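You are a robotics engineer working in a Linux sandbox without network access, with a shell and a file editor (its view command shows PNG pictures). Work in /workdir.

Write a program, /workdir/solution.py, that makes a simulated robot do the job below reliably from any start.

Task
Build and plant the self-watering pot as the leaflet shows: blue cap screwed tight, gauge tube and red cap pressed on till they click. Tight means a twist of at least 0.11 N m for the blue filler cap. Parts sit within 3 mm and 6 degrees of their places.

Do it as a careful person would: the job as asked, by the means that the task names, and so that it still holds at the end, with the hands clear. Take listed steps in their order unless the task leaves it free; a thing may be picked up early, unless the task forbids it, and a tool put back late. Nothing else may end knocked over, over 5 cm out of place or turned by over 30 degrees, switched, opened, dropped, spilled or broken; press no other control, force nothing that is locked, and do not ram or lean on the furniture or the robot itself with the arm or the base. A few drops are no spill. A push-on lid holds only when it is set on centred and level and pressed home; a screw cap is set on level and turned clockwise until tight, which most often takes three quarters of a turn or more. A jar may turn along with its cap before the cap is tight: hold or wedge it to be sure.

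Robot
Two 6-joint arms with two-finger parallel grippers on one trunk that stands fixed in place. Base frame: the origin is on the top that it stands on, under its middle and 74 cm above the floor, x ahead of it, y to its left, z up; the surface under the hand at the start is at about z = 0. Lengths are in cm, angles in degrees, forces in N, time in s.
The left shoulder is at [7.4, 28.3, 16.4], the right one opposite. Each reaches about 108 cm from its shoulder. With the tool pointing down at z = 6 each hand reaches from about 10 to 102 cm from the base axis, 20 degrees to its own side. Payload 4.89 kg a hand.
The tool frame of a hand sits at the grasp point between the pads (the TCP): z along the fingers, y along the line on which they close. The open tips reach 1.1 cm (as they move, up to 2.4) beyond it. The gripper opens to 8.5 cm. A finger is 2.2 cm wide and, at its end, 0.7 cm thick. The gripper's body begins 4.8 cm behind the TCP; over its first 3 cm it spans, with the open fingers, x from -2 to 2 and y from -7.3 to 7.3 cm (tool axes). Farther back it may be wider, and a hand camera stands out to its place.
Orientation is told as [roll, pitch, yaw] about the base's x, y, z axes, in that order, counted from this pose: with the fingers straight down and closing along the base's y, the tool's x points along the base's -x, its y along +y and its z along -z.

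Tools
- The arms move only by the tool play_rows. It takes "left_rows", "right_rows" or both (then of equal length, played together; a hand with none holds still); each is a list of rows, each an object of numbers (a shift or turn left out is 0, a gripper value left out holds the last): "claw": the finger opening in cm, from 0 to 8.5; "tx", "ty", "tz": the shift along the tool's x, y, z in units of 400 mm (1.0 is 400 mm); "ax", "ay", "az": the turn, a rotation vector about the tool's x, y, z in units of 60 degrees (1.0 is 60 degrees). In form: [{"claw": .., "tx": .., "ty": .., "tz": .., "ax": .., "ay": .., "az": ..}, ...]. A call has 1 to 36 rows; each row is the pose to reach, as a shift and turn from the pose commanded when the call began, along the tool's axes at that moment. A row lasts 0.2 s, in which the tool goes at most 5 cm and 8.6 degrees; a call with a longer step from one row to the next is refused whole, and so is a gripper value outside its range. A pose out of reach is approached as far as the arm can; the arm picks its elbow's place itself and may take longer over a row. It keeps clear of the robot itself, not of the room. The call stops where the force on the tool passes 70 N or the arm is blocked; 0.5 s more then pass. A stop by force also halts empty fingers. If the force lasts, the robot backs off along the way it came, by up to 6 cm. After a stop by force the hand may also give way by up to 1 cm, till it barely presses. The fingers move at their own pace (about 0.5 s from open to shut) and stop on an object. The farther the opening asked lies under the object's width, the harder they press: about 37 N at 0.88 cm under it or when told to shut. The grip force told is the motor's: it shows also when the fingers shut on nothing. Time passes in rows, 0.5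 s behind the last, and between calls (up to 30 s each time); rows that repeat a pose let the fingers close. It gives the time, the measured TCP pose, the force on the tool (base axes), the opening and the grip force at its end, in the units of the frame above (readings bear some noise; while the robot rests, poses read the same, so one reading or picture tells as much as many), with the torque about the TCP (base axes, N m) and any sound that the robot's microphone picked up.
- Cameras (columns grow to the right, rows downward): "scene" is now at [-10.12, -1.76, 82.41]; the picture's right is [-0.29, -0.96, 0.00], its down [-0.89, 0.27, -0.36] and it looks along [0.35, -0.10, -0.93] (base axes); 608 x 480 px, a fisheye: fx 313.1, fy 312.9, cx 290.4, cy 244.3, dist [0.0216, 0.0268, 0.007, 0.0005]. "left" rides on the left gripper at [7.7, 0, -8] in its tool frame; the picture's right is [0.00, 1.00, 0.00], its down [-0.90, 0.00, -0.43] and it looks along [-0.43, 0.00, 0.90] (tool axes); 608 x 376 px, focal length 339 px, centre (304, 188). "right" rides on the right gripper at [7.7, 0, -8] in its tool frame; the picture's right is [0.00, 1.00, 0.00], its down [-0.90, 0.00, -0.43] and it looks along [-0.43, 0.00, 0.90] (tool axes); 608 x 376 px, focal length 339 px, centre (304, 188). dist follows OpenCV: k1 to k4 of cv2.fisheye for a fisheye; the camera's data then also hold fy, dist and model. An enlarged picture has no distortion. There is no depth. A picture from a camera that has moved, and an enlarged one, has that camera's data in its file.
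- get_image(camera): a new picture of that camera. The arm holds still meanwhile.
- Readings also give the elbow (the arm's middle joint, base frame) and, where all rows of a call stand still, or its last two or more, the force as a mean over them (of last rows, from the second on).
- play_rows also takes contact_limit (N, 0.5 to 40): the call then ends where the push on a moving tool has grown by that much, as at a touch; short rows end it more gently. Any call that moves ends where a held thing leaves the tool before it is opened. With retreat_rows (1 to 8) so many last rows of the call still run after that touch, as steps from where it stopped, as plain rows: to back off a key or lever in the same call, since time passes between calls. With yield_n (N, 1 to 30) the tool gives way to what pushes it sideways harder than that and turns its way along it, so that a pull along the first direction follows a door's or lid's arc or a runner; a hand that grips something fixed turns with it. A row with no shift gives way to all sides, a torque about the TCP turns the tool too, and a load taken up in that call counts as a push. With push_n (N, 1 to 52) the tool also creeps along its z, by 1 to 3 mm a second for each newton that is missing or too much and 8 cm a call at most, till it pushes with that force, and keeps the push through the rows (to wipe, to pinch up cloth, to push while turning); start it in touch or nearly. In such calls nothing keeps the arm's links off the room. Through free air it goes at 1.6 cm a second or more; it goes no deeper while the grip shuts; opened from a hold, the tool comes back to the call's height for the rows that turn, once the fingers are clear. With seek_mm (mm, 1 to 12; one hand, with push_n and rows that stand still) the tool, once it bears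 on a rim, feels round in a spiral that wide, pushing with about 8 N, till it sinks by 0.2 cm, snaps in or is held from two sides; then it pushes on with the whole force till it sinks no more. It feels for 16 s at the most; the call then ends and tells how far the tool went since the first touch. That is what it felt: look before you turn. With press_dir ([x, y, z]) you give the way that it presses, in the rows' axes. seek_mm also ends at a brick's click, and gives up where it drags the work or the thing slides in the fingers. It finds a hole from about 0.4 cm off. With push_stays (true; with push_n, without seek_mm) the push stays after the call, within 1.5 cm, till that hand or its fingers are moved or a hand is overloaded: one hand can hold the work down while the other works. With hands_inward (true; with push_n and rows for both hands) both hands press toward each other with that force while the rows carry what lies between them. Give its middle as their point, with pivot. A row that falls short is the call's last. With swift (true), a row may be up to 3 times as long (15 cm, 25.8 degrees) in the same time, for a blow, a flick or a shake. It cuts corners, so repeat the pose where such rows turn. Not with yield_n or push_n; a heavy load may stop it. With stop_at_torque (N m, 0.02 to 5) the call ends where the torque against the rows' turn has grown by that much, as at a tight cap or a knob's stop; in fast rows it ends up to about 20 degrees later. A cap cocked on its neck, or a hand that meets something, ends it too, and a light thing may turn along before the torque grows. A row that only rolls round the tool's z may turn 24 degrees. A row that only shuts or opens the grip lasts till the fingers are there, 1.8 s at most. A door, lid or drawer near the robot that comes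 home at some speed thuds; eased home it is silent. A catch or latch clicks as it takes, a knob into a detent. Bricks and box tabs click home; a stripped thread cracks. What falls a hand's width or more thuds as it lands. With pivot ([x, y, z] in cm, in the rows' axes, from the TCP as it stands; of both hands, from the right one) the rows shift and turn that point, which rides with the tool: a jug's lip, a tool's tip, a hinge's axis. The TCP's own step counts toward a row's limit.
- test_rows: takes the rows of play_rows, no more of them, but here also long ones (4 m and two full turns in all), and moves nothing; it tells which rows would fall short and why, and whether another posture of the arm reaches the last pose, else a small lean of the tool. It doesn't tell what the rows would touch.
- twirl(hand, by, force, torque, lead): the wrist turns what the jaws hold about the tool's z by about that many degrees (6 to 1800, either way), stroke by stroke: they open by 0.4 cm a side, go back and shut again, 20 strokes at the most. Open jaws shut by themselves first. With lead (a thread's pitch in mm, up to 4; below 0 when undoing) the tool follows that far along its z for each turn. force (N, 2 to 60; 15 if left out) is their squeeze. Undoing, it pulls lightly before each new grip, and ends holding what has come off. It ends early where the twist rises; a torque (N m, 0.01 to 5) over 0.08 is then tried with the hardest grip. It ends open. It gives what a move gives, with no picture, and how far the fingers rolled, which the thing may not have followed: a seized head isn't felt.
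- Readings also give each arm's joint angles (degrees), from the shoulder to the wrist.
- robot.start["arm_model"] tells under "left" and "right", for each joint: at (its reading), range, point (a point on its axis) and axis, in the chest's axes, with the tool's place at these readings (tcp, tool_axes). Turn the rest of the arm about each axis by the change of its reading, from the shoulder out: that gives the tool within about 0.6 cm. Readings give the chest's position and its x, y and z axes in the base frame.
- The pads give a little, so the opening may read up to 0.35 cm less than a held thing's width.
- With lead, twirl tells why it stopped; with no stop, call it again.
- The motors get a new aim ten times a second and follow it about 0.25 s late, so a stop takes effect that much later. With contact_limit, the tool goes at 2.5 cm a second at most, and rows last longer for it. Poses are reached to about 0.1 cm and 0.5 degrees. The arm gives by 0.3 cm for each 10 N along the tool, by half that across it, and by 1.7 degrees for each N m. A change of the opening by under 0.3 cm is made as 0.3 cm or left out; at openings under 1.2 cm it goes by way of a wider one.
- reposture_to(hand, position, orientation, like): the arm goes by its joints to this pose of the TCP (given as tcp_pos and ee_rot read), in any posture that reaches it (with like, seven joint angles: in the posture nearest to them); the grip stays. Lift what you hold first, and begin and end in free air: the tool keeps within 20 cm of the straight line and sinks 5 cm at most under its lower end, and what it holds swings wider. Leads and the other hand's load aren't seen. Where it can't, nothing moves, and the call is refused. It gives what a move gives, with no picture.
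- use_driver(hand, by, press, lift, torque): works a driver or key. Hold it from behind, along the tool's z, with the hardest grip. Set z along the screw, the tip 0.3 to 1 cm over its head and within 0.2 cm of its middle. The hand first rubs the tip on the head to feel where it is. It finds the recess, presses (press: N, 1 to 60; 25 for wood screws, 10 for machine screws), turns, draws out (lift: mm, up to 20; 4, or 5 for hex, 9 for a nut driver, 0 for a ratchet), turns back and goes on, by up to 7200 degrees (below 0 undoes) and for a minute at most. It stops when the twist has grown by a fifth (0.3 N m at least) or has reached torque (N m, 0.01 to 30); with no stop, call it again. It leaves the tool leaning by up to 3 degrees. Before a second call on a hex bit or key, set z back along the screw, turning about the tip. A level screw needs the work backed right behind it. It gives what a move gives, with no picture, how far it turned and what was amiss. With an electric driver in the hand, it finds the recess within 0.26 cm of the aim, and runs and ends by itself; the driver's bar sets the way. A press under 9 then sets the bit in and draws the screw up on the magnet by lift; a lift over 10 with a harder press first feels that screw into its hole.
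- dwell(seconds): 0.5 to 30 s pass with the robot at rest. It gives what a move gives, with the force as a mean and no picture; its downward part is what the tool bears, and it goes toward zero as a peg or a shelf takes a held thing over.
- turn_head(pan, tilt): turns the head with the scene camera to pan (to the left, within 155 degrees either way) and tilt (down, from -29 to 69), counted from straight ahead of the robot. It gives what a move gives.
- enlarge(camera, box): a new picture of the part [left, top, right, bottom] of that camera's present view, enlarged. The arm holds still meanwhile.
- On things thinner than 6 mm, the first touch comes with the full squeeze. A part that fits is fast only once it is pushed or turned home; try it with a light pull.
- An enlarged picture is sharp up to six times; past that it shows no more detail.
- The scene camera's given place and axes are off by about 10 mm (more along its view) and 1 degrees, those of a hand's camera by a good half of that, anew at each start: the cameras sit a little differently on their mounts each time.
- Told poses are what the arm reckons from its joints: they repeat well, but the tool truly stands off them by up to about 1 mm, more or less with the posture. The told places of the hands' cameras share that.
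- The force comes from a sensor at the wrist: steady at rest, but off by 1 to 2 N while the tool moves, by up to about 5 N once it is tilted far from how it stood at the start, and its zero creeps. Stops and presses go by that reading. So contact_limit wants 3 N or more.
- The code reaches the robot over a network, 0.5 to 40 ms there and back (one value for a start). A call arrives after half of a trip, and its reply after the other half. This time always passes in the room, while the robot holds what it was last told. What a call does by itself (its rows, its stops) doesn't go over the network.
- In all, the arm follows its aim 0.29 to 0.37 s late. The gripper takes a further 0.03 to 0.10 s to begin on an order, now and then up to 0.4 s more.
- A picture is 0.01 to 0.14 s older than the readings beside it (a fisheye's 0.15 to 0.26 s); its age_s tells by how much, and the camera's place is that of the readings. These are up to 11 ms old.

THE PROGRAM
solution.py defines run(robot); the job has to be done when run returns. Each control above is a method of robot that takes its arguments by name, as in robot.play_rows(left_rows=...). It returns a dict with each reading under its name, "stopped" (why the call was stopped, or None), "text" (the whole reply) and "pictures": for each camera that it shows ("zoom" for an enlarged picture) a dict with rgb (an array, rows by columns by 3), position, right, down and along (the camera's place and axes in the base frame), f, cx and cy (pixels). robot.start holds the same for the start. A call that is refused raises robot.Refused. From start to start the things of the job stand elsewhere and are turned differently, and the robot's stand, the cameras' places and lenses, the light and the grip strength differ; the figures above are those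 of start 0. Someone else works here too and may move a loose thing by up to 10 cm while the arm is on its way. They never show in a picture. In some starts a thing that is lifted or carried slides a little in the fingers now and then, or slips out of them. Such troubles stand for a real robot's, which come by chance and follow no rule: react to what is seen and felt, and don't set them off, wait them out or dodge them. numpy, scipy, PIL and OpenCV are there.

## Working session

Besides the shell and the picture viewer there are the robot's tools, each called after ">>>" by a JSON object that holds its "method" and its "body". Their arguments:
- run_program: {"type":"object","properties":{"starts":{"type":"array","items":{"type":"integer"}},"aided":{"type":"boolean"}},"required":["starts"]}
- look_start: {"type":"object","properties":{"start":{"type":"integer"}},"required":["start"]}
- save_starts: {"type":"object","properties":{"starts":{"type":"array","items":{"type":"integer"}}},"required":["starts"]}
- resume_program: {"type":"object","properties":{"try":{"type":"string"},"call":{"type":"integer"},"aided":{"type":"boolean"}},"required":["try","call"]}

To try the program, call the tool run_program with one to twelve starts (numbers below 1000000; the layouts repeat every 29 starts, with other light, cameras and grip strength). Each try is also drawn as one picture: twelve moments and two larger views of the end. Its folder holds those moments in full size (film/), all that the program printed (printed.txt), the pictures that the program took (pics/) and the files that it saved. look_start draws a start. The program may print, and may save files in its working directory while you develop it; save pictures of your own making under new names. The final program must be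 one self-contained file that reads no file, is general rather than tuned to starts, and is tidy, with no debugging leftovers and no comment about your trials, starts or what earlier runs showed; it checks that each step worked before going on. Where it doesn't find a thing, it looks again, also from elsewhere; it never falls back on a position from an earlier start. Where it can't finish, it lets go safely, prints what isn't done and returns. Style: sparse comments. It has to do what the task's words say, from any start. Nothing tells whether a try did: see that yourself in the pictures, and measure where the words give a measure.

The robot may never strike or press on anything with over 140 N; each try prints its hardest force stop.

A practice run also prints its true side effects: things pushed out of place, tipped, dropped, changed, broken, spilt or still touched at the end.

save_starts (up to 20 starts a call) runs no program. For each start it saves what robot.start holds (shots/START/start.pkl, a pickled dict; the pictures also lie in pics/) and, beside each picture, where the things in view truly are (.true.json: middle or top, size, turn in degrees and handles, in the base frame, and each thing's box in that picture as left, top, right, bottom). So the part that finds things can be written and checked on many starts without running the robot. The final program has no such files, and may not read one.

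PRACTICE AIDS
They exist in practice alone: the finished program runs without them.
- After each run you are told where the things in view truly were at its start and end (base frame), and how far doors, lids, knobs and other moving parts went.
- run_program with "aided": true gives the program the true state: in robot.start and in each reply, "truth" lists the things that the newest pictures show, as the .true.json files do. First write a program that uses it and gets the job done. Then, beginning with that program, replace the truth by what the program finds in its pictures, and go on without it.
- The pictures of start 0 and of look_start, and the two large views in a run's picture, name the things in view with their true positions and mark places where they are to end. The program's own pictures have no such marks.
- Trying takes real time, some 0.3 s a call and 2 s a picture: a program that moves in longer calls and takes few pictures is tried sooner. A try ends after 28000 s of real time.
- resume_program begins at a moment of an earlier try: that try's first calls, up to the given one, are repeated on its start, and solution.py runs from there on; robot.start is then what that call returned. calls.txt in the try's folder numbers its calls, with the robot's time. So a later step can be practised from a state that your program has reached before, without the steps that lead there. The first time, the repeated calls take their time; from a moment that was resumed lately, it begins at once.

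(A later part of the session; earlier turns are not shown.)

```bash
cd /workdir && cat src/a_head.py src/b_shape.py src/c_kit.py src/d_view.py
```

```text
"""Builds and plants the self-watering pot. Lengths are in cm, angles in degrees, poses are 4x4 matrices."""
import re
from copy import copy
from dataclasses import dataclass
from functools import cached_property
from itertools import product

import cv2
import numpy as np
from scipy.ndimage import gaussian_filter1d
from scipy.optimize import least_squares
from scipy.spatial.transform import Rotation

UP = np.array([0.0, 0.0, 1.0])
FINGERS_DOWN = np.diag([-1.0, 1.0, -1.0])
TIGHT = 0.2  # N m on the filler cap: the 0.11 asked for, with a margin for the wrist sensor


class Trouble(Exception):
    """A step did not work out."""


# ---------------------------------------------------------------- poses

def pose(p=(0, 0, 0), R=None):
    T = np.eye(4)
    T[:3, 3] = p
    if R is not None:
        T[:3, :3] = R
    return T


def turn(vector):
    return Rotation.from_rotvec(vector, degrees=True).as_matrix()


def turn_vector(R):
    return Rotation.from_matrix(R).as_rotvec(degrees=True)


def flat(x, y, z, yaw=0.0):
    return pose((x, y, z), turn(yaw * UP))


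def apply(T, X):
    return np.asarray(X, float) @ T[:3, :3].T + T[:3, 3]


def inv(T):
    return pose(-T[:3, :3].T @ T[:3, 3], T[:3, :3].T)


def shifted(T, by):
    return pose(T[:3, 3] + by, T[:3, :3])


def nudged(T, d):
    return pose(T[:3, 3] + d[:3], turn(d[3:]) @ T[:3, :3])


def unit(v):
    v = np.asarray(v, float)
    return v / np.maximum(np.linalg.norm(v, axis=-1, keepdims=True), 1e-9)


def angle(a, b):
    return float(np.degrees(np.arccos(np.clip(unit(a) @ unit(b), -1, 1))))


def swing(a, b):
    """The shortest turn that takes direction a to direction b."""
    return turn(unit(np.cross(a, b)) * angle(a, b))


def heading(v):
    return float(np.degrees(np.arctan2(v[1], v[0])))


def tilt_of(T):
    return angle(T[:3, 2], UP)


def wrap(a):
    return (a + 180) % 360 - 180


def gap(A, B):
    return float(np.linalg.norm(A[:3, 3] - B[:3, 3]))


def turn_gap(A, B):
    return float(np.linalg.norm(turn_vector(A[:3, :3].T @ B[:3, :3])))


# ---------------------------------------------------------------- shapes

class Shape:
    """Turned bodies (x, y, outline of (r, z) from the foot outward and up) and boxes, with their visible edges.

    paint is the colour (see tint) that the shape has between two heights.
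    """
    CELL = 0.02

    def __init__(self, lathes=(), boxes=(), lines=(), rings=(), skin=(), spacing=0.1, clear=False, paint=None):
        self.lathes = [(np.array([x, y]), np.array(outline, float)) for x, y, outline in lathes]
        self.boxes = [(np.array(lo, float), np.array(hi, float)) for lo, hi in boxes]
        self.lines, self.skin, self.spacing, self.clear, self.paint = lines, skin, spacing, clear, paint
        creases = [(*centre, *b) for centre, outline in self.lathes
                   for a, b, c in zip(np.roll(outline, 1, 0), outline, np.roll(outline, -1, 0))
                   if b[0] > 0.05 and angle(b - a, c - b) > 20]
        parts = [self.circle(*c) for c in [*creases, *rings]] + [self.line(a, b) for a, b in lines]
        self.points, self.tangents = (np.vstack([p[i] for p in parts] or [np.zeros((0, 3))]) for i in (0, 1))
        self.sections = [self.section(outline) for _, outline in self.lathes]

    def circle(self, x, y, r, z):
        a = np.linspace(0, 2 * np.pi, int(np.clip(6.3 * r / self.spacing, 8, 90)), endpoint=False)
        return np.c_[x + r * np.cos(a), y + r * np.sin(a), 0 * a + z], np.c_[-np.sin(a), np.cos(a), 0 * a]

    def line(self, a, b):
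        a, b = np.array(a, float), np.array(b, float)
        n = max(1, int(np.linalg.norm(b - a) / self.spacing))
        return a + np.outer((np.arange(n) + 0.5) / n, b - a), np.tile(unit(b - a), (n, 1))

    def section(self, outline):
        cells = np.round((outline + (0, 0.2 - outline[:, 1].min())) / self.CELL).astype(np.int32)
        grid = np.zeros(cells.max(0)[::-1] + 10, np.uint8)
        cv2.fillPoly(grid, [cells], 1)
        return cv2.erode(grid, np.ones((3, 3), np.uint8)) > 0

    @cached_property
    def cloud(self):
        """Points all over the surface."""
        parts = [self.points, *self.skin]
        for centre, outline in self.lathes:
            for a, b in zip(outline, np.roll(outline, -1, 0)):
                parts += [self.circle(*centre, r, z)[0] for r, z in between(a, b, 0.2) if r > 0.05]
        for lo, hi in self.boxes:
            grid = np.stack(np.meshgrid(*(between(a, b, 0.25) for a, b in zip(lo, hi))), -1).reshape(-1, 3)
            parts.append(grid[((grid == lo) | (grid == hi)).any(1) & ~self.contains(grid)])
        return np.vstack(parts)

    @cached_property
    def ball(self):
        """The middle and the radius of a ball around the shape."""
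        middle = (self.cloud.min(0) + self.cloud.max(0)) / 2
        return middle, float(np.linalg.norm(self.cloud - middle, axis=1).max())

    def painted(self, eye, count=200):
        """Points of the painted part that can be seen from eye."""
        X = self.cloud[(self.cloud[:, 2] >= self.paint[1]) & (self.cloud[:, 2] <= self.paint[2])]
        X = np.random.default_rng(0).permutation(X)[:3 * count]
        return X[~self.hides(X, eye)][:count]

    def edges(self, eye):
        """Points and directions of the creases and of the outline seen from eye."""
        parts = [(self.points, self.tangents)]
        for centre, outline in self.lathes:
            away = eye[:2] - centre
            for (r0, z0), (r1, z1) in zip(outline, outline[1:]):
                if z1 - z0 < 0.25 or r0 < 0.05:
                    continue
                c = (r0 + (r1 - r0) / (z1 - z0) * (eye[2] - z0)) / max(np.hypot(*away), 1e-6)
                for a in np.arctan2(away[1], away[0]) + np.arccos(c) * np.array([1, -1]) if abs(c) < 1 else ():
                    out = np.array([np.cos(a), np.sin(a)])
                    parts.append(self.line((*(centre + r0 * out), z0), (*(centre + r1 * out), z1)))
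        return np.vstack([p[0] for p in parts]), np.vstack([p[1] for p in parts])

    def contains(self, X):
        inside = np.zeros(X.shape[:-1], bool)
        for (centre, outline), grid in zip(self.lathes, self.sections):
            r = np.hypot(X[..., 0] - centre[0], X[..., 1] - centre[1]) / self.CELL + 0.5
            z = (X[..., 2] + 0.2 - outline[:, 1].min()) / self.CELL + 0.5
            near = (r < grid.shape[1]) & (z >= 0) & (z < grid.shape[0])
            inside[near] |= grid[z[near].astype(int), r[near].astype(int)]
        for lo, hi in self.boxes:
            within = True
            for i in range(3):
                within = within & (X[..., i] > lo[i] + 0.03) & (X[..., i] < hi[i] - 0.03)
            inside |= within
        return inside

    def hides(self, X, eye):
        steps = np.r_[np.arange(0.06, 1.5, 0.07), np.arange(1.5, 6, 0.14), np.arange(6, 18, 0.3)]
        return self.contains((X[:, None] + unit(eye - X)[:, None] * steps[:, None]).astype(np.float32)).any(1)


def between(a, b, step):
    return np.linspace(a, b, int(np.linalg.norm(np.subtract(b, a)) / step) + 2)


def corners_of(box):
    return np.array(list(product(*np.transpose(box))))


def tip_depth(width):
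    """How far the finger tips reach beyond the TCP at this opening."""
    return float(np.sqrt(5.75 ** 2 - (width / 2 - 0.55) ** 2) - 3.3)


def hand_boxes(width):
    """The half of the hand at positive y, from the pad to the wrist, as corners in the tool's axes."""
    y, tip = width / 2, tip_depth(width)
    return np.array([((-1.1, y, tip - 3.8), (1.1, y + 0.75, tip)),
                     ((-0.8, y + 0.7, tip - 4.2), (0.8, y + 1.35, tip - 0.65)),
                     ((-1.5, y + 0.2, tip - 5), (1.5, y + 1.7, tip - 3.7)),
                     ((-1.9, 0.7 * y, -9.5), (1.9, y + 3.4, tip - 4.2)),
                     ((-1.9, y, -9.5), (1.9, min(7.5, y + 4.7), tip - 5.2)),
                     ((-1.9, 0, -10), (1.9, 7.5, -4.8)),
                     ((-5.6, 0, -16), (3.9, 3.9, -8.2)),
                     ((3.8, 0, -12.6), (10, 1.5, -8)),
                     ((-8, 0, -30), (8, 8, -16))])


def fingers(width):
    boxes = hand_boxes(width)[:5] + np.array([[-0.08], [0.08]])
    return Shape(boxes=[*boxes, *np.sort(boxes * (1, -1, 1), axis=1)])


# ---------------------------------------------------------------- the kit

def turned(outline, **more):
    return Shape([(0, 0, outline)], **more)


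def rectangle(x, y, z):
    corners = [(x, y, z), (-x, y, z), (-x, -y, z), (x, -y, z)]
    return list(zip(corners, corners[1:] + corners[:1]))


def walls(outer, inner, top):
    (X, Y), (x, y) = outer, inner
    return [((-X, -Y, 0), (X, -y, top)), ((-X, y, 0), (X, Y, top)), ((-X, -Y, 0), (-x, Y, top)), ((x, -Y, 0), (X, Y, top))]


def leaf(stalk, tip, half):
    stalk, rib = np.array(stalk), np.subtract(tip, stalk)
    rim = [(0, 0.3), (0.1, 0.77), (0.3, 1), (0.5, 0.98), (0.75, 0.71), (1, 0)]
    sides = [[stalk + t * rib + w * s * unit(np.cross(rib, UP)) for t, w in rim] for s in (half, -half)]
    return [(stalk + 0.1 * rib, tip)] + [piece for side in sides for piece in zip(side, side[1:])]


WHITE, YELLOW, GREY, BLACK = (0, -0.02, 5.4), (0.2, -0.8, 4.9), (-0.03, 0.04, 4.6), (0, 0, 4.2)
GREEN, BLUE, RED = (-0.4, -0.46, 4.75), (-0.36, 0.48, 4.6), (0.9, -0.1, 4.6)
WOOD, LEAF = (0.22, -0.38, 5.0), (-0.1, -0.18, 4.2)

TANK_RIM, TANK_FLOOR, DECK_TOP, TRAY_FLOOR = 5.6, 0.8, 5.1, 0.4
POT_AT, GAUGE_AT, FILLER_AT = (-4.0, 0.0), (2.0, 2.8), (5.2, -2.0)
TANK_SOCKETS = [(*POT_AT, [(0.95, 0.8), (0.95, 1.7), (0.69, 1.7), (0.55, 1.52), (0.55, 0.8)]),
                (*GAUGE_AT, [(1.29, 0.8), (1.29, 1.8), (1.02, 1.8), (0.89, 1.55), (0.89, 0.8)])]
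TANK_WALLS = (walls((8.5, 5.25), (7.9, 4.65), 5.4) + walls((8.5, 5.25), (8.1, 4.85), TANK_RIM)
              + [((x - 0.5, y - 0.5, 0), (x + 0.5, y + 0.5, 4.5)) for (x, y, _), _ in rectangle(7.4, 4.15, 0)])
TANK_LINES = (rectangle(8.5, 5.25, TANK_RIM) + rectangle(8.1, 4.85, TANK_RIM) + rectangle(7.9, 4.65, 5.4)
              + [(a, (*a[:2], 0.4)) for a, _ in rectangle(8.5, 5.25, TANK_RIM)])
DECK_COLLARS = [(*POT_AT, [(2.9, 0), (2.9, 1.1), (2.66, 1.1), (2.54, 0.98), (2.54, -0.5)]),
                (*GAUGE_AT, [(0.63, 0), (0.63, 0.8), (0.5, 0.95), (0.36, 0.95), (0.36, -0.5)]),
                (*FILLER_AT, [(1.13, 0), (1.13, 1.2), (0.86, 1.2), (0.76, 1.1), (0.76, -0.5)])]
FILLER_NECK = (*FILLER_AT, [(1.13, 0), (1.13, 1.2), (1.08, 1.2), (1.08, 2.1), (0.62, 2.1), (0.62, 0)])
DECK_PLATE = [((-7.8, -4.55, -0.5), (7.8, 4.55, 0))]
LEAVES = [((0, -0.05, 7.41), (-0.63, -3.52, 6.14), 1.12), ((0, -0.1, 8.17), (0.7, 4.14, 6.59), 1.4)]

TANK = Shape(TANK_SOCKETS, TANK_WALLS, TANK_LINES, spacing=0.25)
SOCKETS = Shape(TANK_SOCKETS, TANK_WALLS)
DECK = Shape(DECK_COLLARS, DECK_PLATE, rectangle(7.8, 4.55, 0) + rectangle(7.8, 4.55, -0.5), spacing=0.25,
             paint=(GREY, -0.5, 1.2))
COLLARS = Shape(DECK_COLLARS, DECK_PLATE)
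WICK = turned([(0, 0), (0.41, 0), (0.5, 0.13), (0.5, 2.67), (0.41, 2.8), (0, 2.8)], spacing=0.07, paint=(WHITE, 0, 2.8))
FLOAT = turned([(0, 0), (0.7, 0), (0.8, 0.15), (0.8, 2.25), (0.71, 2.4), (0.165, 2.4), (0.165, 7.2), (0.08, 7.5), (0, 7.5)],
               paint=(YELLOW, 0, 2.4))
STRAINER = turned([(0, 0), (0.62, 0), (0.7, 0.1), (0.7, 2.4), (1.08, 2.4), (1.08, 3.3), (0.62, 3.3), (0.62, 2.4), (0, 2.4)],
                  paint=(GREEN, 2.5, 3.3))
BLUE_CAP = turned([(1.17, 0), (1.49, 0), (1.49, 2.14), (1.35, 2.3), (0, 2.3), (0, 2.05), (1.17, 2.05)], paint=(BLUE, 0, 2.3))
TUBE = turned([(0.92, 0), (0.92, 4.88), (0.84, 5.0), (0.67, 5.0), (0.67, 0)], clear=True,
              rings=[(0, 0, 0.92, 2.97), (0, 0, 0.92, 3.79)])
RED_CAP = turned([(0.95, 0), (1.22, 0), (1.22, 1.2), (1.05, 1.4), (0, 1.4), (0, 0.8), (0.95, 0.8)], paint=(RED, 0, 1.4))
POT = turned([(0.56, 0), (2.1, 0), (2.47, 3.1), (2.8, 3.1), (2.8, 4.3), (2.26, 4.3), (2.15, 4.2), (1.82, 0.5), (0.56, 0.5)],
             spacing=0.2, paint=(BLACK, 0, 4.3))
PLANT = turned([(0, 0), (1.71, 0), (2.05, 2.7), (2.05, 4.85), (1.9, 5.05), (0, 5.05)], spacing=0.2, paint=(LEAF, 5.2, 9),
               lines=[line for blade in LEAVES for line in leaf(*blade)],
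               skin=[between(*line, 0.2) for stalk, tip, half in LEAVES for share in (0.25, 0.5, 0.75)
                     for line in leaf(stalk, tip, share * half)[1:]])
TRAY = Shape(lines=rectangle(14.5, 12.5, 1.6) + rectangle(14.2, 12.2, 1.6), spacing=0.3)
HOLDERS = [turned([(bore + 0.62, 0), (bore + 0.62, h), (bore + 0.1, h), (bore, h - 0.1), (bore, 0)], paint=(WOOD, h, h))
           for bore, h in ((0.58, 0.9), (0.78, 1.0), (0.88, 1.0), (0.98, 1.2))]
TABLE = np.array([(8.0, -60.0), (66.0, 60.0)])
LOOKOUTS, SIDE_LIMIT = np.array([(22, -50), (46, 50)]), 68


# ---------------------------------------------------------------- pictures

class View:
    """One picture of a hand's camera with the pose that the tool had."""

    def __init__(self, picture, tool, mount, blockers=()):
        self.rgb, self.tool, self.pose, self.blockers = picture["rgb"], tool, tool @ mount, list(blockers)
        self.f, self.centre = picture["f"], np.array([picture["cx"], picture["cy"]]) - 0.5
        self.size = np.array(self.rgb.shape[1::-1])
        self.slopes = {}

    def project(self, X):
        c = apply(inv(self.pose), X)
        return self.centre + self.f * c[..., :2] / np.maximum(c[..., 2:], 1e-3)

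    def ray(self, uv):
        d = (np.asarray(uv, float) - self.centre) / self.f
        return unit(np.concatenate([d, np.ones_like(d[..., :1])], -1)) @ self.pose[:3, :3].T

    def on_plane(self, uv, z):
        d, start = self.ray(uv), self.pose[:3, 3]
        return start + d * (z - start[2]) / np.minimum(d[..., 2:], -1e-3)

    def shows(self, X, others=(), margin=4):
        uv = self.project(X)
        seen = ((uv > margin) & (uv < self.size - 1 - margin)).all(-1)
        for shape, T in [*others, *((shape, self.tool @ held) for shape, held in self.blockers)]:
            seen[seen] = ~shape.hides(apply(inv(T), X[seen]), apply(inv(T), self.pose[:3, 3]))
        return seen

    def painted(self, shape, T, others=()):
        """How well the picture has the shape's colour where the shape would show, from 0 to 1."""
        X = apply(T, shape.painted(apply(inv(T), self.pose[:3, 3]))) if shape.paint else np.zeros((0, 3))
        X = X[self.shows(X, others)]
        return float(likeness(sample(self.rgb, self.project(X)[None]), shape.paint[0]).mean()) if len(X) else 1.0

    def slope(self, blur):
        """Image gradients, scaled so that a sharp step reads as its relative contrast."""
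        blur = round(1.4 ** round(np.log(blur) / np.log(1.4)), 2)
        if blur not in self.slopes:
            smooth = cv2.GaussianBlur(np.log(self.rgb.astype(np.float32) + 30), (0, 0), blur)
            gain = 2.5 * np.hypot(blur, 0.9) / 8
            self.slopes[blur] = [cv2.Sobel(smooth, -1, i, 1 - i, scale=gain) for i in (1, 0)]
        return self.slopes[blur]


def sample(image, uv):
    uv = uv.astype(np.float32)
    return cv2.remap(image, uv[..., 0], uv[..., 1], cv2.INTER_LINEAR, borderMode=cv2.BORDER_REPLICATE)


def tint(rgb):
    """Redness and blueness against green, and brightness, all on a log scale."""
    r, g, b = np.moveaxis(np.log(rgb.astype(np.float32) + 12), -1, 0)
    return np.stack([r - g, b - g, (r + g + b) / 3], -1)


def likeness(rgb, colour):
    spread = 0.1 + 0.22 * np.hypot(*colour[:2])
    return np.exp(-0.5 * (((tint(rgb) - colour) / (spread, spread, 0.55)) ** 2).sum(-1)).astype(np.float32)


class Probe:
    """The picture's edges that lie across a shape's edges, within reach of where the shape is thought to be."""
    HALF = 24

    def __init__(self, view, shape, T, reach, others=()):
        camera = view.pose[:3, 3]
        local, along = shape.edges(apply(inv(T), camera))
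        X, along = apply(T, local), along @ T[:3, :3].T
        seen = view.shows(X, [*others, *[(shape, T)] * (not shape.clear)]) & (np.abs((unit(X - camera) * along).sum(1)) < 0.97)
        self.view, self.local, self.points = view, local[seen], X[seen]
        X, along = X[seen], along[seen]
        self.across = unit(np.cross(X - camera, along))
        self.pixel = float(np.linalg.norm(apply(T, shape.points.mean(0)) - camera) / view.f)
        self.step = max(reach / self.HALF, 0.4 * self.pixel)
        self.strength = self.offset = np.zeros((len(X), 2 * self.HALF + 1))
        if len(X):
            self.scan(view, X, along)

    def scan(self, view, X, along):
        offsets = np.arange(-self.HALF, self.HALF + 1) * self.step
        uv = view.project(X[:, None] + self.across[:, None] * offsets[:, None])
        t = unit(view.project(X + 0.01 * along) - view.project(X))[:, None].astype(np.float32)
        gx, gy = (sample(g, uv) for g in view.slope(max(1.0, 0.8 * self.step / self.pixel)))
        normal = np.linalg.norm(gx * t[..., 1:] - gy * t[..., :1], axis=-1)
        tangent = np.linalg.norm(gx * t[..., :1] + gy * t[..., 1:], axis=-1)
        before, after = np.roll(normal, 1, 1), np.roll(normal, -1, 1)
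        peak = (normal > before) & (normal >= after) & ((uv > 2) & (uv < view.size - 3)).all(-1)
        peak[:, [0, -1]] = False
        clean = np.maximum(normal - 1.5 * tangent, 0)
        self.strength = peak * clean ** 2 / (clean ** 2 + 0.07 ** 2)
        self.offset = offsets + self.step * 0.5 * (before - after) / np.minimum(before - 2 * normal + after, -1e-9)

    def lever(self, origin):
        """How a shift and a turn about origin move each edge across itself."""
        return np.c_[self.across, np.radians(np.cross(self.points - origin, self.across))]

    def nearest(self, expected, width):
        """The best edge near each expected offset, and the trust in it."""
        trust = self.strength * np.exp(-0.5 * ((self.offset - expected[:, None]) / width) ** 2)
        best = trust.argmax(1)[:, None]
        return np.take_along_axis(self.offset, best, 1)[:, 0], np.take_along_axis(trust, best, 1)[:, 0]

    def merit(self, expected, width):
        cells = max(width / self.step, 0.7)
        field = np.minimum(gaussian_filter1d(self.strength, cells, 1, mode="constant") * cells * 2.5, 1)
        field = np.pad(field - 0.5 * field.mean(1, keepdims=True), ((0, 0), (1, 1)))
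        index = np.clip(np.rint(expected / self.step).astype(int) + self.HALF + 1, 0, field.shape[1] - 1)
        return np.take_along_axis(field, index, 1).sum(0)


def settle(probes, levers, leeway, pull, widths):
    """Least squares on the nearest edges; leeway is each unknown's spread about pull."""
    d = np.zeros(len(leeway))
    for width in widths:
        H, g = np.eye(len(d)), pull / np.maximum(leeway, 1e-9)
        for probe, J in zip(probes, levers):
            spread = max(width, 0.9 * probe.pixel)
            offset, trust = probe.nearest(J @ d, spread)
            weighted = (J * leeway).T * trust / (3 * spread) ** 2
            H, g = H + weighted @ (J * leeway), g + weighted @ offset
        d = np.linalg.solve(H, g) * leeway
    return d


def hunt(probes, levers, leeway, reach):
    """Random search for the shift and turn that lay the most edges on edges."""
    random = np.random.default_rng(0)
    best, spread = np.zeros((1, len(leeway))), 1.0
    for width, count in ((reach / 10, 2500), (reach / 16, 1000), (reach / 24, 1000)):
        tries = best[random.integers(len(best), size=count)] + spread * random.normal(size=(count, len(leeway)))
        tries = np.vstack([best, tries]) * (leeway > 0)
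        merit = sum(p.merit(J @ (tries * leeway).T, width) for p, J in zip(probes, levers))
        merit = merit / max(1, sum(len(J) for J in levers)) - 0.003 * (tries ** 2).sum(1)
        best, spread = tries[np.argsort(-merit)[:25]], spread * 0.3
    return best[0] * leeway


def fit(shape, T, views, leeway, reach=0.5, others=(), pivot=(0, 0, 0), axes=np.eye(3)):
    """The pose near T that suits the views, and the share of edges found there.

    leeway is the expected error of T: three shifts along these axes and three turns about them at pivot.
    """
    leeway, total = np.array(leeway, float), np.zeros(6)
    T = T @ pose(pivot)
    axes = np.kron(np.eye(2), axes)
    for i, span in enumerate([reach] * (reach > 0.15) + [min(reach, 0.25), 0.1]):
        probes = [Probe(view, shape, T @ inv(pose(pivot)), span, others) for view in views]
        levers = [p.lever(T[:3, 3]) @ axes for p in probes]
        if i == 0 and reach > 0.15:
            d = hunt(probes, levers, leeway, span)
        else:
            d = settle(probes, levers, leeway, -total, span * np.array([0.3, 0.25, 0.2, 0.15, 0.15, 0.15]))
        T, total = nudged(T, axes @ d), total + d
    found = [p.nearest(J @ d, max(0.025, 1.2 * p.pixel))[1] for p, J in zip(probes, levers)]
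    count = sum(map(len, found))
    return T @ inv(pose(pivot)), float(sum(map(np.sum, found)) / max(count, 40))


def best_fit(fits):
    return max(fits, key=lambda found: found[1])
```

```bash
cd /workdir && cat src/e_find.py src/f_arm.py
```

```text
# ---------------------------------------------------------------- finding things

class Plan:
    """A picture laid flat on level planes, to search it for shapes seen from above.

    Edges do not count where the picture shows one of the ignored bodies, which are given by their corners.
    """

    def __init__(self, view, cell, ignored=()):
        self.view, self.cell, self.layers = view, cell, {}
        valid = np.ones(view.rgb.shape[:2], np.float32)
        for body in ignored:
            cv2.fillConvexPoly(valid, cv2.convexHull(np.rint(view.project(body)).astype(np.int32)), 0)
        self.valid = cv2.erode(valid, np.ones((5, 5)), borderValue=0)
        corners = view.on_plane(np.array([[0, 0], [1, 0], [0, 1], [1, 1]]) * view.size, 0)[:, :2]
        near = np.maximum(corners.min(0), TABLE[0])
        far = np.maximum(np.minimum(corners.max(0), TABLE[1]), near + 1)
        self.grid = np.stack(np.meshgrid(*(np.arange(a, b, cell) for a, b in zip(near, far))), -1)
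        blur = max(0.5, 0.4 * cell * view.f / view.pose[2, 3])
        self.rgb = cv2.GaussianBlur(view.rgb.astype(np.float32), (0, 0), blur)

    def layer(self, z, kind):
        """At height z, the likeness to a colour, or the cosine or sine of twice the edges' angle."""
        if z not in self.layers:
            uv = self.view.project(np.dstack([self.grid, np.full(self.grid.shape[:2], z)]))
            rgb = sample(self.rgb, uv)
            gx, gy = (cv2.Sobel(np.log(rgb + 30), -1, i, 1 - i, scale=0.33) for i in (1, 0))
            xx, yy, xy = (gx * gx).sum(-1), (gy * gy).sum(-1), (gx * gy).sum(-1)
            weight = sample(self.valid, uv) / (xx + yy + 0.15 ** 2)
            waves = [cv2.GaussianBlur((m * weight).astype(np.float32), (0, 0), 0.7) for m in (yy - xx, -2 * xy)]
            self.layers[z] = {"rgb": rgb, "cos": waves[0], "sin": waves[1]}
        layer = self.layers[z]
        if kind not in layer:
            layer[kind] = likeness(layer["rgb"], kind)
        return layer[kind]

    def mean(self, X, weights, kind):
        """The weighted mean of a layer over the points X, for every shift of them."""
        heights = np.round(X[:, 2].max() - np.round(X[:, 2].max() - X[:, 2]), 1)
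        cells = np.rint(X[:, :2] / self.cell).astype(int)
        half, total = np.abs(cells).max(), 0
        for z in np.unique(heights):
            kernel = np.zeros((2 * half + 1,) * 2, np.float32)
            np.add.at(kernel, tuple(cells[heights == z].T[::-1] + half), weights[heights == z] / len(X))
            total = total + cv2.filter2D(self.layer(z, kind), -1, kernel, borderType=cv2.BORDER_CONSTANT)
        return total

    def search(self, shape, rest, yaws=(0,), count=4, apart=1.0):
        """The likeliest poses, with their scores, of a shape that lies as rest does, turned by one of the yaws."""
        above = apply(inv(rest), 1e3 * UP)
        local, along = shape.edges(above)
        along = along @ rest[:3, :3].T
        seen = (shape.clear | ~shape.hides(local, above)) & (np.abs(along[:, 2]) < 0.7)
        local, double = local[seen], 2 * np.arctan2(along[seen, 1], along[seen, 0])
        patch = shape.painted(above) if shape.paint else ()
        best, which = np.full(self.grid.shape[:2], -1.0), np.zeros(self.grid.shape[:2])
        for yaw in yaws:
            T, phase = flat(0, 0, 0, yaw) @ rest, double + 2 * np.radians(yaw)
            score = self.mean(apply(T, local), np.cos(phase), "cos") + self.mean(apply(T, local), np.sin(phase), "sin")
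            if len(patch):
                score = score * self.mean(apply(T, patch), np.ones(len(patch)), shape.paint[0])
            which[score > best] = yaw
            best = np.maximum(best, score)
        found = []
        for _ in range(count):
            row, column = np.unravel_index(best.argmax(), best.shape)
            found.append((float(best[row, column]), flat(*self.grid[row, column], 0, which[row, column]) @ rest))
            cv2.circle(best, (int(column), int(row)), int(apart / self.cell), -1, -1)
        return found


def tank_in(view, yaws=range(0, 180, 3), heights=(0,), inside=(SOCKETS, np.eye(4))):
    """The tank's pose and the quality of the fit; what is inside tells its ends apart."""
    loose, plan = np.array([0.3, 0.3, 0.3, 0.7, 0.7, 1.5]), Plan(view, 0.25)
    yaw = heading(plan.search(TANK, np.eye(4), yaws, 1)[0][1][:3, 0])
    starts = [plan.search(TANK, flat(0, 0, z), yaw + np.arange(-3, 4, 1.5), 1)[0][1] for z in heights]
    T = best_fit(fit(TANK, T, [view], loose, 0.7) for T in starts)[0]
    shape, within = inside
    T = max((T, T @ flat(0, 0, 0, 180)), key=lambda way: fit(shape, way @ within, [view], (0.1, 0.1, 0, 0, 0, 0), 0.3)[1])
    return fit(TANK, T, [view], loose / 2, 0.15, [(shape, T @ within)])


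def level(T, z=None):
    """The upright pose nearest to T."""
    return flat(*T[:2, 3], T[2, 3] if z is None else z, heading(T[:3, 0]))


def camera_error(views, tanks):
    """How a camera truly sits on its mount, where the tank stands, and the misfit, from the tank's pose in each view."""
    marks = np.array([a for a, _ in rectangle(8.3, 5, TANK_RIM)] + [(*POT_AT, 1.7), (*GAUGE_AT, 1.8)])
    seen = [apply(inv(view.pose) @ tank, marks) for view, tank in zip(views, tanks)]

    def unpack(x):
        return pose(x[:3], turn(x[3:6])), nudged(level(tanks[0], 0), np.r_[x[6:8], 0, 0, 0, x[8]])

    def misfit(x):
        error, T = unpack(x)
        expected = [apply(inv(view.pose @ error) @ T, marks) for view in views]
        return np.ravel([(a[:, :2] / a[:, 2:] - b[:, :2] / b[:, 2:]) * b[:, 2:] for a, b in zip(expected, seen)])

    solved = least_squares(lambda x: np.r_[misfit(x), 0.03 * x[:6]], np.zeros(9))
    return *unpack(solved.x), float(np.abs(misfit(solved.x)).max())


# ---------------------------------------------------------------- arms

WRIST, WRIST_RADIUS = (0, 0, -24.2), 24.3


def aimed(yaw, direction=-UP):
    """The tool's axes: fingers down at this yaw, then swung to point along direction."""
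    return swing(-UP, direction) @ turn(yaw * UP) @ FINGERS_DOWN


def yaw_of(R):
    return heading(-(swing(R[:, 2], -UP) @ R)[:, 0])


class Arm:
    """One arm with its gripper and its camera."""

    def __init__(self, rig, name):
        self.rig, self.name = rig, name
        start = rig.robot.start
        model = start["arm_model"][name]
        joints = np.array(model["point"]) + start["chest position"]
        self.base = joints[0, :2]
        self.side = float(np.sign(self.base[1]))
        self.offset = abs((np.array(model["tcp"]) - model["point"][0]) @ model["axis"][1])
        self.lens = start["pictures"][name]
        axes = np.array([self.lens["right"], self.lens["down"], self.lens["along"]], float).T
        self.mount = inv(self.tool) @ pose(self.lens["position"], Rotation.from_matrix(axes).as_matrix())
        self.load, self.failed, self.short = [], [], np.zeros(3)

    def reading(self, what):
        return self.rig.readings[f"{self.name}_{what}"]

    @property
    def tool(self):
        R = Rotation.from_euler("xyz", self.reading("ee_rot"), degrees=True).as_matrix()
        return pose(self.reading("tcp_pos"), R @ FINGERS_DOWN)

    @property
    def width(self):
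        return float(self.reading("width"))

    def wrist(self, T):
        """How far the wrist stands from the arm's base, and the heading of the arm's plane."""
        away = apply(T, WRIST)[:2] - self.base
        far = np.hypot(*away)
        return far, heading(away) + self.side * np.degrees(np.arcsin(min(1, self.offset / far)))

    def twist(self, T):
        """The roll of the last joint from the middle of its range."""
        return wrap(yaw_of(T[:3, :3]) - self.wrist(T)[1])

    def path(self, A, B, step=4.4, turn_step=8.0):
        """Poses from A to B that ease in and out, within the wrist's range and round the arm's own base."""
        a, b = (self.wrist(T)[1] + self.twist(T) for T in (A, B))
        nearest = min(WRIST_RADIUS, self.wrist(A)[0], self.wrist(B)[0])

        def at(s):
            T = pose(A[:3, 3] + s * (B[:3, 3] - A[:3, 3]), aimed(a + s * (b - a), A[:3, 2] + s * (B[:3, 2] - A[:3, 2])))
            outward = unit((*(apply(T, WRIST)[:2] - self.base), 0))
            return shifted(T, outward * max(0, nearest - self.wrist(T)[0]))

        shares = np.linspace(0, 1, 25)
        poses = [at(s) for s in shares]
        rows = np.cumsum([0] + [max(gap(P, Q) / step, turn_gap(P, Q) / turn_step, 1e-6) for P, Q in zip(poses, poses[1:])])
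        n = int(np.ceil(rows[-1]))
        marks = np.arange(1, n + 1) if n < 3 else np.r_[0.4, np.arange(1, n), n - 0.45, n - 0.12, n]
        return [at(s) for s in np.interp(marks / n * rows[-1], rows, shares)]

    def rows(self, poses, claw=None):
        rows, back = [], inv(shifted(self.tool, self.short))
        for T in poses:
            step = back @ T
            values = np.r_[step[:3, 3] / 40, turn_vector(step[:3, :3]) / 60]
            rows.append(dict(zip(("tx", "ty", "tz", "ax", "ay", "az"), map(float, values))))
            if claw is not None:
                rows[-1]["claw"] = float(np.clip(claw, 0, 8.5))
        return {f"{self.name}_rows": rows}

    def play(self, poses, claw=None, **options):
        """Plays poses as rows. These count from the last aim, which the joints' friction leaves a little way off."""
        reply = self.rig.call("play_rows", **self.rows(poses, claw), **options)
        short = (poses[-1] - self.tool)[:3, 3]
        self.short = 0.7 * short * (not reply["stopped"] and np.linalg.norm(short) < 0.15)
        return reply

    def move(self, goal, claw=None, step=4.4, **options):
        """Goes straight to goal and comes to rest; returns why it stopped short, or None."""
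        for _ in range(6):
            poses = self.path(self.tool, goal, step)
            turned_far = [turn_gap(self.tool, T) > 165 for T in poses[:34]]
            leg = poses[:(turned_far + [True]).index(True)]
            stopped = self.play(leg + leg[-1:] * 2, claw, **options)["stopped"]
            if stopped or len(leg) == len(poses) and gap(self.tool, goal) < 0.3:
                return stopped
        return "out of reach"

    def go(self, goal, claw=None, **options):
        stopped = self.move(goal, claw, **options)
        if stopped:
            raise Trouble(f"the {self.name} hand did not get there ({stopped})")

    def push(self, depth, force):
        """Goes straight down till the push has grown by force, or by depth at the most; tells whether it has."""
        start = shifted(self.tool, self.short)
        poses = self.path(start, shifted(start, -depth * UP), max(0.12, depth / 30))
        return bool(self.play(poses + poses[-1:] * 2, contact_limit=force)["stopped"])

    def grip(self, width):
        self.play([shifted(self.tool, self.short)] * 3, width)

    def reaches(self, T):
        """Tells whether the hand can come down to T, with a little to spare toward the arm's own base."""
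        T = shifted(T, 0.6 * unit((*(self.base - T[:2, 3]), 0)))
        poses = self.path(self.tool, shifted(T, 14 * UP), 15, 25) + [shifted(T, z * UP) for z in range(11, -2, -3)]
        return "every row is in reach" in self.rig.call("test_rows", **self.rows(poses))["text"]

    def picture(self, around=None, radius=None):
        """The whole view, or the part of it enlarged that holds a ball of this radius."""
        if around is None:
            picture = self.rig.call("get_image", camera=self.name)["pictures"][self.name]
        else:
            lens = self.lens
            size = np.array(lens["rgb"].shape[1::-1])
            c = apply(inv(self.tool @ self.mount), around)
            half = size / 2 * np.clip(lens["f"] * radius * np.linalg.norm(c) / c[2] ** 2 / (size[1] / 2), 1 / 6, 1)
            middle = np.clip((lens["cx"], lens["cy"]) + lens["f"] * c[:2] / c[2], half, size - half)
            box = [int(round(v)) for v in (*(middle - half), *(middle + half))]
            picture = self.rig.call("enlarge", camera=self.name, box=box)["pictures"]["zoom"]
        return View(picture, self.tool, self.mount, [(fingers(self.width), np.eye(4)), *self.load])

    def eyeing(self, X, distance, yaw, lean=25.0, aside=0.0):
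        """The tool's pose that has X in mid-picture, or aside of it; at a lean of 25 the camera looks straight down."""
        R = turn(yaw * UP) @ turn((0, lean, 0)) @ FINGERS_DOWN
        return pose(X - R @ apply(self.mount, (aside, 0, distance)), R)


class Rig:
    """The robot with its latest readings."""

    def __init__(self, robot):
        self.robot, self.readings, self.clicked = robot, robot.start, False
        self.arms = [Arm(self, "left"), Arm(self, "right")]

    def call(self, name, **arguments):
        try:
            reply = getattr(self.robot, name)(**arguments)
        except self.robot.Refused as refusal:
            raise Trouble(f"{name} was refused ({refusal})") from refusal
        if "left_tcp_pos" in reply:
            self.readings = reply
        self.clicked |= bool(re.search("^heard:.*(snap|click)", reply["text"], re.MULTILINE))
        return reply
```

```bash
cd /workdir && cat src/g_scene.py; cat dev/xs.py dev/summ.py
```

```text
# ---------------------------------------------------------------- what stands where

@dataclass(eq=False)
class Part:
    """A piece of the kit.

    It goes on its base at seat, through mouth, and passes a narrow place at each height of entries; set on
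    properly, it rests no higher than slack. The jaws take it across width, between the heights of zone, and must
    not reach below lowest when they seat it; where it lies in a tight spot, they take it endwise. tilts are the
    ways it can lie once it has fallen over.
    """
    name: str
    shape: Shape
    base: object = None
    mouth: Shape = None
    seat: tuple = (0, 0, 0)
    entries: tuple = ()
    slack: float = 0.25
    width: float = 0.0
    zone: tuple = (0, 0)
    lowest: float = 0.0
    axis: tuple = (0, 0, 0)
    tilts: tuple = ()
    keyed: bool = False
    holder: Shape = None
    pose: np.ndarray = None
    certainty: float = 0.0
    endwise: bool = False
    placed: bool = False
    fast: bool = False

    @property
    def home(self):
        return self.base.pose @ pose(self.seat)

    @property
    def span(self):
        """The opening of the jaws on it."""
        return self.shape.cloud[:, 2].max() if self.endwise else self.width

    @property
    def marks(self):
        """Points along the top of the mouth."""
        marks = self.mouth.points[self.mouth.points[:, 2] > self.mouth.points[:, 2].max() - 0.25]
        return apply(self.base.pose, marks[::1 + len(marks) // 40])

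    def near_home(self, T, height):
        away = T[:3, 3] - self.home[:3, 3]
        askew = angle(T[:3, 0], self.home[:3, 0]) if self.keyed else 0
        return np.hypot(*away[:2]) < 0.35 and abs(away[2]) < height and tilt_of(T) < 5.5 and askew < 5.5

    def ways(self):
        """Its next moves, best first: the tilt to set it aside at (None: onto its seat) and whether endwise."""
        tilt = tilt_of(self.pose)
        if tilt < 30:
            return [(None, False), (0, False)]
        sideways = [(side, endwise) for side in self.tilts[:1] for endwise in (False, True)]
        return [(0, False), *sideways] if tilt < 130 else sideways[:1]

    def spun(self, yaw):
        """A turn about the axis that the jaws close on."""
        return flat(*self.axis, yaw) @ inv(pose(self.axis))

    def rest(self, tilt):
        """How it lies at this tilt on a level floor, with its middle over the origin."""
        R = turn((0, tilt, 0))
        return pose(-np.r_[(R @ self.shape.ball[0])[:2], (self.shape.cloud @ R[2]).min()], R)


class Scene:
    """The parts and the furniture, as far as they have been seen."""

    def __init__(self):
        wick_socket, float_socket, pot_collar, gauge_collar, filler_collar, filler_neck = (
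            Shape([lathe], spacing=0.06) for lathe in [*TANK_SOCKETS, *DECK_COLLARS, FILLER_NECK])
        tank = self.tank = Part("tank", TANK, placed=True)
        wick = Part("wick", WICK, tank, wick_socket, (*POT_AT, 0.8), (0.9,),
                    width=1.0, zone=(0.15, 2.65), lowest=1.25, tilts=(90,), holder=HOLDERS[0])
        bob = Part("float", FLOAT, tank, float_socket, (*GAUGE_AT, 0.8), (1.0,),
                   width=0.33, zone=(2.6, 7.2), lowest=5.2, tilts=(92,), holder=HOLDERS[2])
        deck = self.deck = Part("deck", DECK, tank, TANK, (0, 0, DECK_TOP), (3.7, 1.0),
                                width=5.8, zone=(0, 1.1), lowest=0.2, axis=(*POT_AT, 0), keyed=True)
        strainer = Part("strainer", STRAINER, deck, filler_collar, (*FILLER_AT, -1.2), (2.4,),
                        width=2.16, zone=(2.4, 3.3), lowest=2.55, tilts=(83, 180), holder=HOLDERS[1])
        blue = self.blue = Part("blue cap", BLUE_CAP, deck, filler_neck, (*FILLER_AT, 0.15), (1.95,), slack=1.3,
                                width=2.98, zone=(0, 2.14), lowest=0.7, tilts=(90, 180))
        tube = self.tube = Part("gauge tube", TUBE, deck, gauge_collar, (*GAUGE_AT, 0), (3.2, 0.95), slack=0.4,
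                                width=1.84, zone=(0, 4.88), lowest=2.6, tilts=(90,), holder=HOLDERS[3])
        red = self.red = Part("red cap", RED_CAP, tube, TUBE, (0, 0, 4.2), (0.8,), slack=0.4,
                              width=2.44, zone=(0, 1.2), lowest=0.2, tilts=(90, 180))
        pot = Part("inner pot", POT, deck, pot_collar, (*POT_AT, -1.95), (3.1,),
                   width=5.6, zone=(3.1, 4.3), lowest=3.3, tilts=(79, 180))
        plant = Part("plant", PLANT, pot, POT, (0, 0, 0.5), (3.8,),
                     width=4.1, zone=(2.7, 4.85), lowest=4.0, tilts=(86, -86), keyed=True)
        self.parts = [wick, bob, deck, strainer, blue, tube, red, pot, plant]
        self.trays, self.holders = [], []

    @property
    def back(self):
        """Where the leaflet's foot stands, just behind the trays."""
        return max([T[0, 3] + 15.5 for T in self.trays], default=45)

    def things(self, *but, near=None):
        """Shapes and poses of what can hide or obstruct something."""
        things = self.holders + [(p.shape, p.pose) for p in [self.tank, *self.parts] if p.pose is not None and p not in but]
        return [(shape, T) for shape, T in things if near is None or gap(T, near) < shape.ball[1] + 14]

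    def floor(self, X):
        """The height of the table, a tray or the tank's inside under each point."""
        floors = [(T, (14.4, 12.4), TRAY_FLOOR) for T in self.trays]
        if self.tank.pose is not None:
            floors.append((self.tank.pose, (8.2, 4.95), DECK_TOP if self.deck.placed else TANK_FLOOR))
        height = np.zeros(np.shape(X)[:-1])
        for T, half, z in floors:
            height = np.where((np.abs(apply(inv(T), X)[..., :2]) < half).all(-1), z, height)
        return height

    def headroom(self, X):
        """The least height of points over the floor and over the leaflet, which leans back."""
        beside = len(self.trays) == 2 and np.abs(X[:, 1] - np.mean(self.trays, 0)[1, 3]) > 27
        return float((X[:, 2] - np.maximum(self.floor(X), np.where(beside, 0, (X[:, 0] - self.back) * 1.4))).min())

    def skyline(self, *but):
        """The highest points of all things."""
        things = self.things(*but) + [(TRAY, T) for T in self.trays]
        return tops(np.vstack([apply(T, shape.cloud) for shape, T in things]))

    def free_spot(self, arm, part):
        """A place on a tray with much room around it, well within this arm's reach."""
        grid = np.array([(x, y, 0) for x in range(-10, 11, 2) for y in range(-8, 9, 2)])
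        spots = np.vstack([apply(T, grid) for T in self.trays or [flat(32, 28 * arm.side, 0)]])
        skyline = self.skyline(part)[::5]
        away = np.linalg.norm(spots[:, None, :2] - skyline[:, :2], axis=2)
        room = np.minimum((away - 0.7 * skyline[:, 2]).min(1), away.min(1) - part.shape.ball[1])
        stretch = np.abs(np.linalg.norm(spots[:, :2] - arm.base, axis=1) - 34)
        best = spots[(np.minimum(room, 6) - 0.25 * stretch).argmax()]
        return flat(*best[:2], float(self.floor(best)))

    def assembly(self):
        """The tank and the opaque parts on it as one shape."""
        placed = [(part.shape, apply(inv(self.tank.pose), part.pose[:3, 3]))
                  for part in [self.tank, *self.parts] if part.placed and not part.shape.clear]
        return Shape([(*(centre + at[:2]), outline + (0, at[2])) for shape, at in placed for centre, outline in shape.lathes],
                     [at + box for shape, at in placed for box in shape.boxes],
                     [at + line for shape, at in placed for line in shape.lines], spacing=0.25)

    def shift_assembly(self, motion):
        for part in [self.tank, *self.parts]:
            if part.placed:
                part.pose = level(motion @ part.pose)


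def tops(X):
    X = X[np.argsort(-X[:, 2])]
    return X[np.unique(np.rint(X[:, 0] / 0.15) * 1e4 + np.rint(X[:, 1] / 0.15), return_index=True)[1]]


# ---------------------------------------------------------------- choosing a grasp

YAWS, MOST_LEAN = range(0, 360, 15), 66
PAD_POINTS = ((0, 0), (0.5, 0), (-0.5, 0), (0, 0.4), (0, 0.8), (0.8, 0), (-0.8, 0))


def hand_corners(boxes):
    return np.vstack([corners_of(box) * (1, side, 1) for box in boxes for side in (1, -1)])


def pad_corners(width):
    return np.array([(x, 0, tip_depth(width) - back) for x in (-1.1, 1.1) for back in (0, 3.8)])


def grasps(part, tilts, seating):
    """Poses of the tool in the part's axes that suit these tilts of it, each with a cost for how poorly it holds."""
    tip, found = tip_depth(part.span), []
    if part.endwise:
        R = turn((90, 0, 0))
        return [(abs(x), pose(part.span / 2 * UP - R @ (x, 0, tip - back), R))
                for x in (0, 0.5, -0.5, 0.9, -0.9) for back in (0.3, 0.7) if part.span < 6]
    line = np.outer(np.arange(*part.zone, 0.02), UP)
    for lean in range(-176, 181, 8):
        R = turn((0, lean, 0)) @ FINGERS_DOWN
        for x, back in PAD_POINTS if all(abs(abs(lean) - tilt) < MOST_LEAN for tilt in tilts) else ():
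            point = np.array([x, 0, tip - back])
            least = part.lowest - ((pad_corners(part.width) - point) @ R[2]).min()
            for height in least + np.array([0, 0.3, 0.7]) if seating else np.arange(part.zone[0], part.zone[1] + 0.3, 0.35):
                G = pose(height * UP - R @ point, R)
                touch = apply(inv(G), line)
                bite = np.minimum(1.0 - np.abs(touch[:, 0]), 1.87 - np.abs(touch[:, 2] - tip + 1.9))
                length = 0.02 * (bite > 0).sum()
                if length > 0.4 and bite.max() > 0.2 and (lean % 180 or not back):
                    found.append((seating * abs(lean) / 25 + 0.8 / length + abs(x), shifted(G, part.axis)))
    return sorted(found, key=lambda grasp: grasp[0])


class Site:
    """The room around a part at one pose, for a hand that comes from above."""
    turns_along = True

    def __init__(self, scene, part, T):
        self.scene, self.part, self.pose = scene, part, T
        own = part.shape.cloud[np.hypot(*(part.shape.cloud - part.axis)[:, :2].T) > part.width / 2 + 0.03]
        X = np.vstack([scene.skyline(part), tops(apply(T, own[:len(own) * self.turns_along]))])
        self.cloud = X[np.hypot(*(X - apply(T, part.axis))[:, :2].T) < 22]

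    def room(self, tool, spare=0.8):
        """How near the hand comes to anything while it closes from so much wider than the part."""
        both = np.array([hand_boxes(self.part.span), hand_boxes(min(8.5, self.part.span + spare))])
        boxes = np.stack([both[:, :, 0].min(0), both[:, :, 1].max(0)], 1)
        outline = apply(tool, hand_corners(boxes))
        bottom, room = outline[:, 2].min(), min(1.0, 3 * self.scene.headroom(outline))
        if room <= 0 or np.abs(outline[:, 1]).max() > SIDE_LIMIT:
            return 0.0
        X = self.cloud[self.cloud[:, 2] > bottom - 0.4]
        X = np.vstack([X, *(X[X[:, 2] - down > bottom] - down * UP for down in (0.7, 1.5, 3, 5))])
        X = apply(inv(tool), X)
        X[:, 1] = np.abs(X[:, 1])
        for lo, hi in boxes:
            near = X[((X > lo - 1) & (X < hi + 1)).all(1)]
            outside = np.maximum(np.maximum(lo - near, near - hi), 0) * (1, 1, 3)
            room = min(room, np.linalg.norm(outside, axis=1).min(initial=1.0))
        return room

    def cost(self, arm, tool):
        lean, far = angle(tool[:3, 2], -UP), arm.wrist(tool)[0]
        if lean > MOST_LEAN + 4 or far < WRIST_RADIUS + min(2, lean / 8) or abs(arm.twist(tool)) > 160:
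            return np.inf
        room = self.room(tool)
        if room < 0.08:
            return np.inf
        failed = sum(gap(tool, T) < 1.5 and angle(tool[:3, 0], T[:3, 0]) < 40 for T in arm.failed)
        return 0.3 / room - 0.3 + (lean / 45) ** 2 + (arm.twist(tool) / 200) ** 2 + 3 * failed

    def tools(self, G):
        """The tool's poses for a grasp, spun round the part."""
        return [self.pose @ self.part.spun(yaw) @ G for yaw in YAWS]

    def costs(self, arm, G):
        return np.array([self.cost(arm, tool) for tool in self.tools(G)])

    def best(self, arm, G):
        """The tool's best pose for a part that is held by G, or None."""
        tools, costs = self.tools(G), self.costs(arm, G)
        return next((tools[i] for i in costs.argsort()[:6] if costs[i] < np.inf and arm.reaches(tools[i])), None)


class Seat(Site):
    """The room around a part's place in the assembly."""

    def __init__(self, scene, part):
        super().__init__(scene, part, part.home)

    def cost(self, arm, tool):
        """Adds a cost for how little of the mouth the camera sees with the part held over it."""
        cost = super().cost(arm, tool)
        if cost == np.inf:
            return cost
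        rise, marks = (self.part.entries[0] + 2) * UP, self.part.marks
        camera = shifted(tool, rise) @ arm.mount
        ahead = apply(inv(camera), marks)
        seen = (np.abs(ahead[:, :2]) < ahead[:, 2:] * (0.85, 0.52)).all(1)
        for shape, T in [*self.scene.things(self.part, near=self.pose), (self.part.shape, shifted(self.pose, rise))]:
            seen[seen] = ~shape.hides(apply(inv(T), marks[seen]), apply(inv(T), camera[:3, 3]))
        return cost + 0.3 / (seen.mean() + 0.08) - 0.3

    def best(self, arm, G):
        if apply(G, pad_corners(self.part.width))[:, 2].min() < self.part.lowest - 0.2:
            return None
        if self.part.keyed:
            return self.pose @ G if arm.reaches(self.pose @ G) else None
        return super().best(arm, G)


class Clearing(Site):
    """A free place to set a part down at a tilt, turned any way."""
    turns_along = False

    def __init__(self, scene, part, arm, tilt):
        self.spot = scene.free_spot(arm, part)
        super().__init__(scene, part, self.spot @ part.rest(tilt))

    def tools(self, G):
        steepest = inv(self.spot) @ self.pose @ self.part.spun(heading(-self.pose[2]) - heading(G[:3, 2])) @ G
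        return [self.spot @ flat(0, 0, 0, yaw) @ steepest for yaw in YAWS]

    def costs(self, arm, G):
        """Prefers to lay a part down so that a slanting hand can stand it up from there."""
        costs = super().costs(arm, G)
        slanting = pose(self.part.zone[1] * UP, turn((0, 48, 0)) @ FINGERS_DOWN) @ pose((0, 0, -3.2))
        return costs if tilt_of(self.pose) < 30 else costs + np.minimum(super().costs(arm, slanting), 5)


def choose_grasp(arm, source, target):
    """The tool's pose in the part's axes that serves best to take it from source to target, or None."""
    part, seating, options = source.part, isinstance(target, Seat), []
    for poor, G in grasps(part, (tilt_of(source.pose), tilt_of(target.pose)), seating):
        if len(options) >= 45 or len(options) >= 9 and poor > min(cost for cost, _ in options):
            break
        costs = source.costs(arm, G)
        if np.isfinite(costs.min()):
            there = target.costs(arm, G)
            costs += there if seating and part.keyed else there.min()
            options += [(poor + costs[i], part.spun(YAWS[i]) @ G) for i in costs.argsort()[:3] if costs[i] < np.inf]
    for _, G in sorted(options, key=lambda option: option[0]):
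        if arm.reaches(source.pose @ G) and target.best(arm, G) is not None:
            return G
    return None
import sys,glob,re
for d in sorted(glob.glob('/workdir/runs/%s_start*'%sys.argv[1]), key=lambda s:int(s.split('start')[1])):
    L=open(d+'/log.txt').read().splitlines(); print('##',d.split('/')[-1]); on=False; last=None
    for l in L:
        w=l.split(); on=on or w[1] in('TOPPLED','DROPPED','PRINT','SPILLED')
        if not on: continue
        if w[1]=='grasp': o=' '.join(w[1:w.index('G')])
        elif w[1] in('FOUND','PRINT','DROPPED','rest','no'): o=re.sub(r'array|\s+',' ',' '.join(w[1:]))[:150]
        elif 'passed its limit' in l: o='FORCE STOP'
        else: continue
        if o!=last: print(' ',w[0],o)
        last=o
import sys,glob,re
for d in sorted(glob.glob('/workdir/runs/%s_start*'%sys.argv[1]), key=lambda s:int(s.split('start')[1])):
    L=open(d+'/log.txt').read().splitlines()
    out=[]
    for l in L:
        w=l.split()
        if w[1]=='rest': out.append('%s:%s'%(w[2][:4],w[-1]))
        elif w[1]=='pressed': out.append('P'+w[-1])
        elif 'seek_mm' in l: out.append('SEEK')
        elif len(w)>3 and w[2]=='inspect': out.append('i'+w[4][1:]+'/'+re.search(r' d \[(.*?)\]',l).group(1).split()[2])
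        elif w[1]=='PRINT': out.append('['+' '.join(w[2:])[:60]+']')
        elif 'left the tool' in l: out.append('DROP')
    print(d.split('/')[-1],' '.join(out))
```

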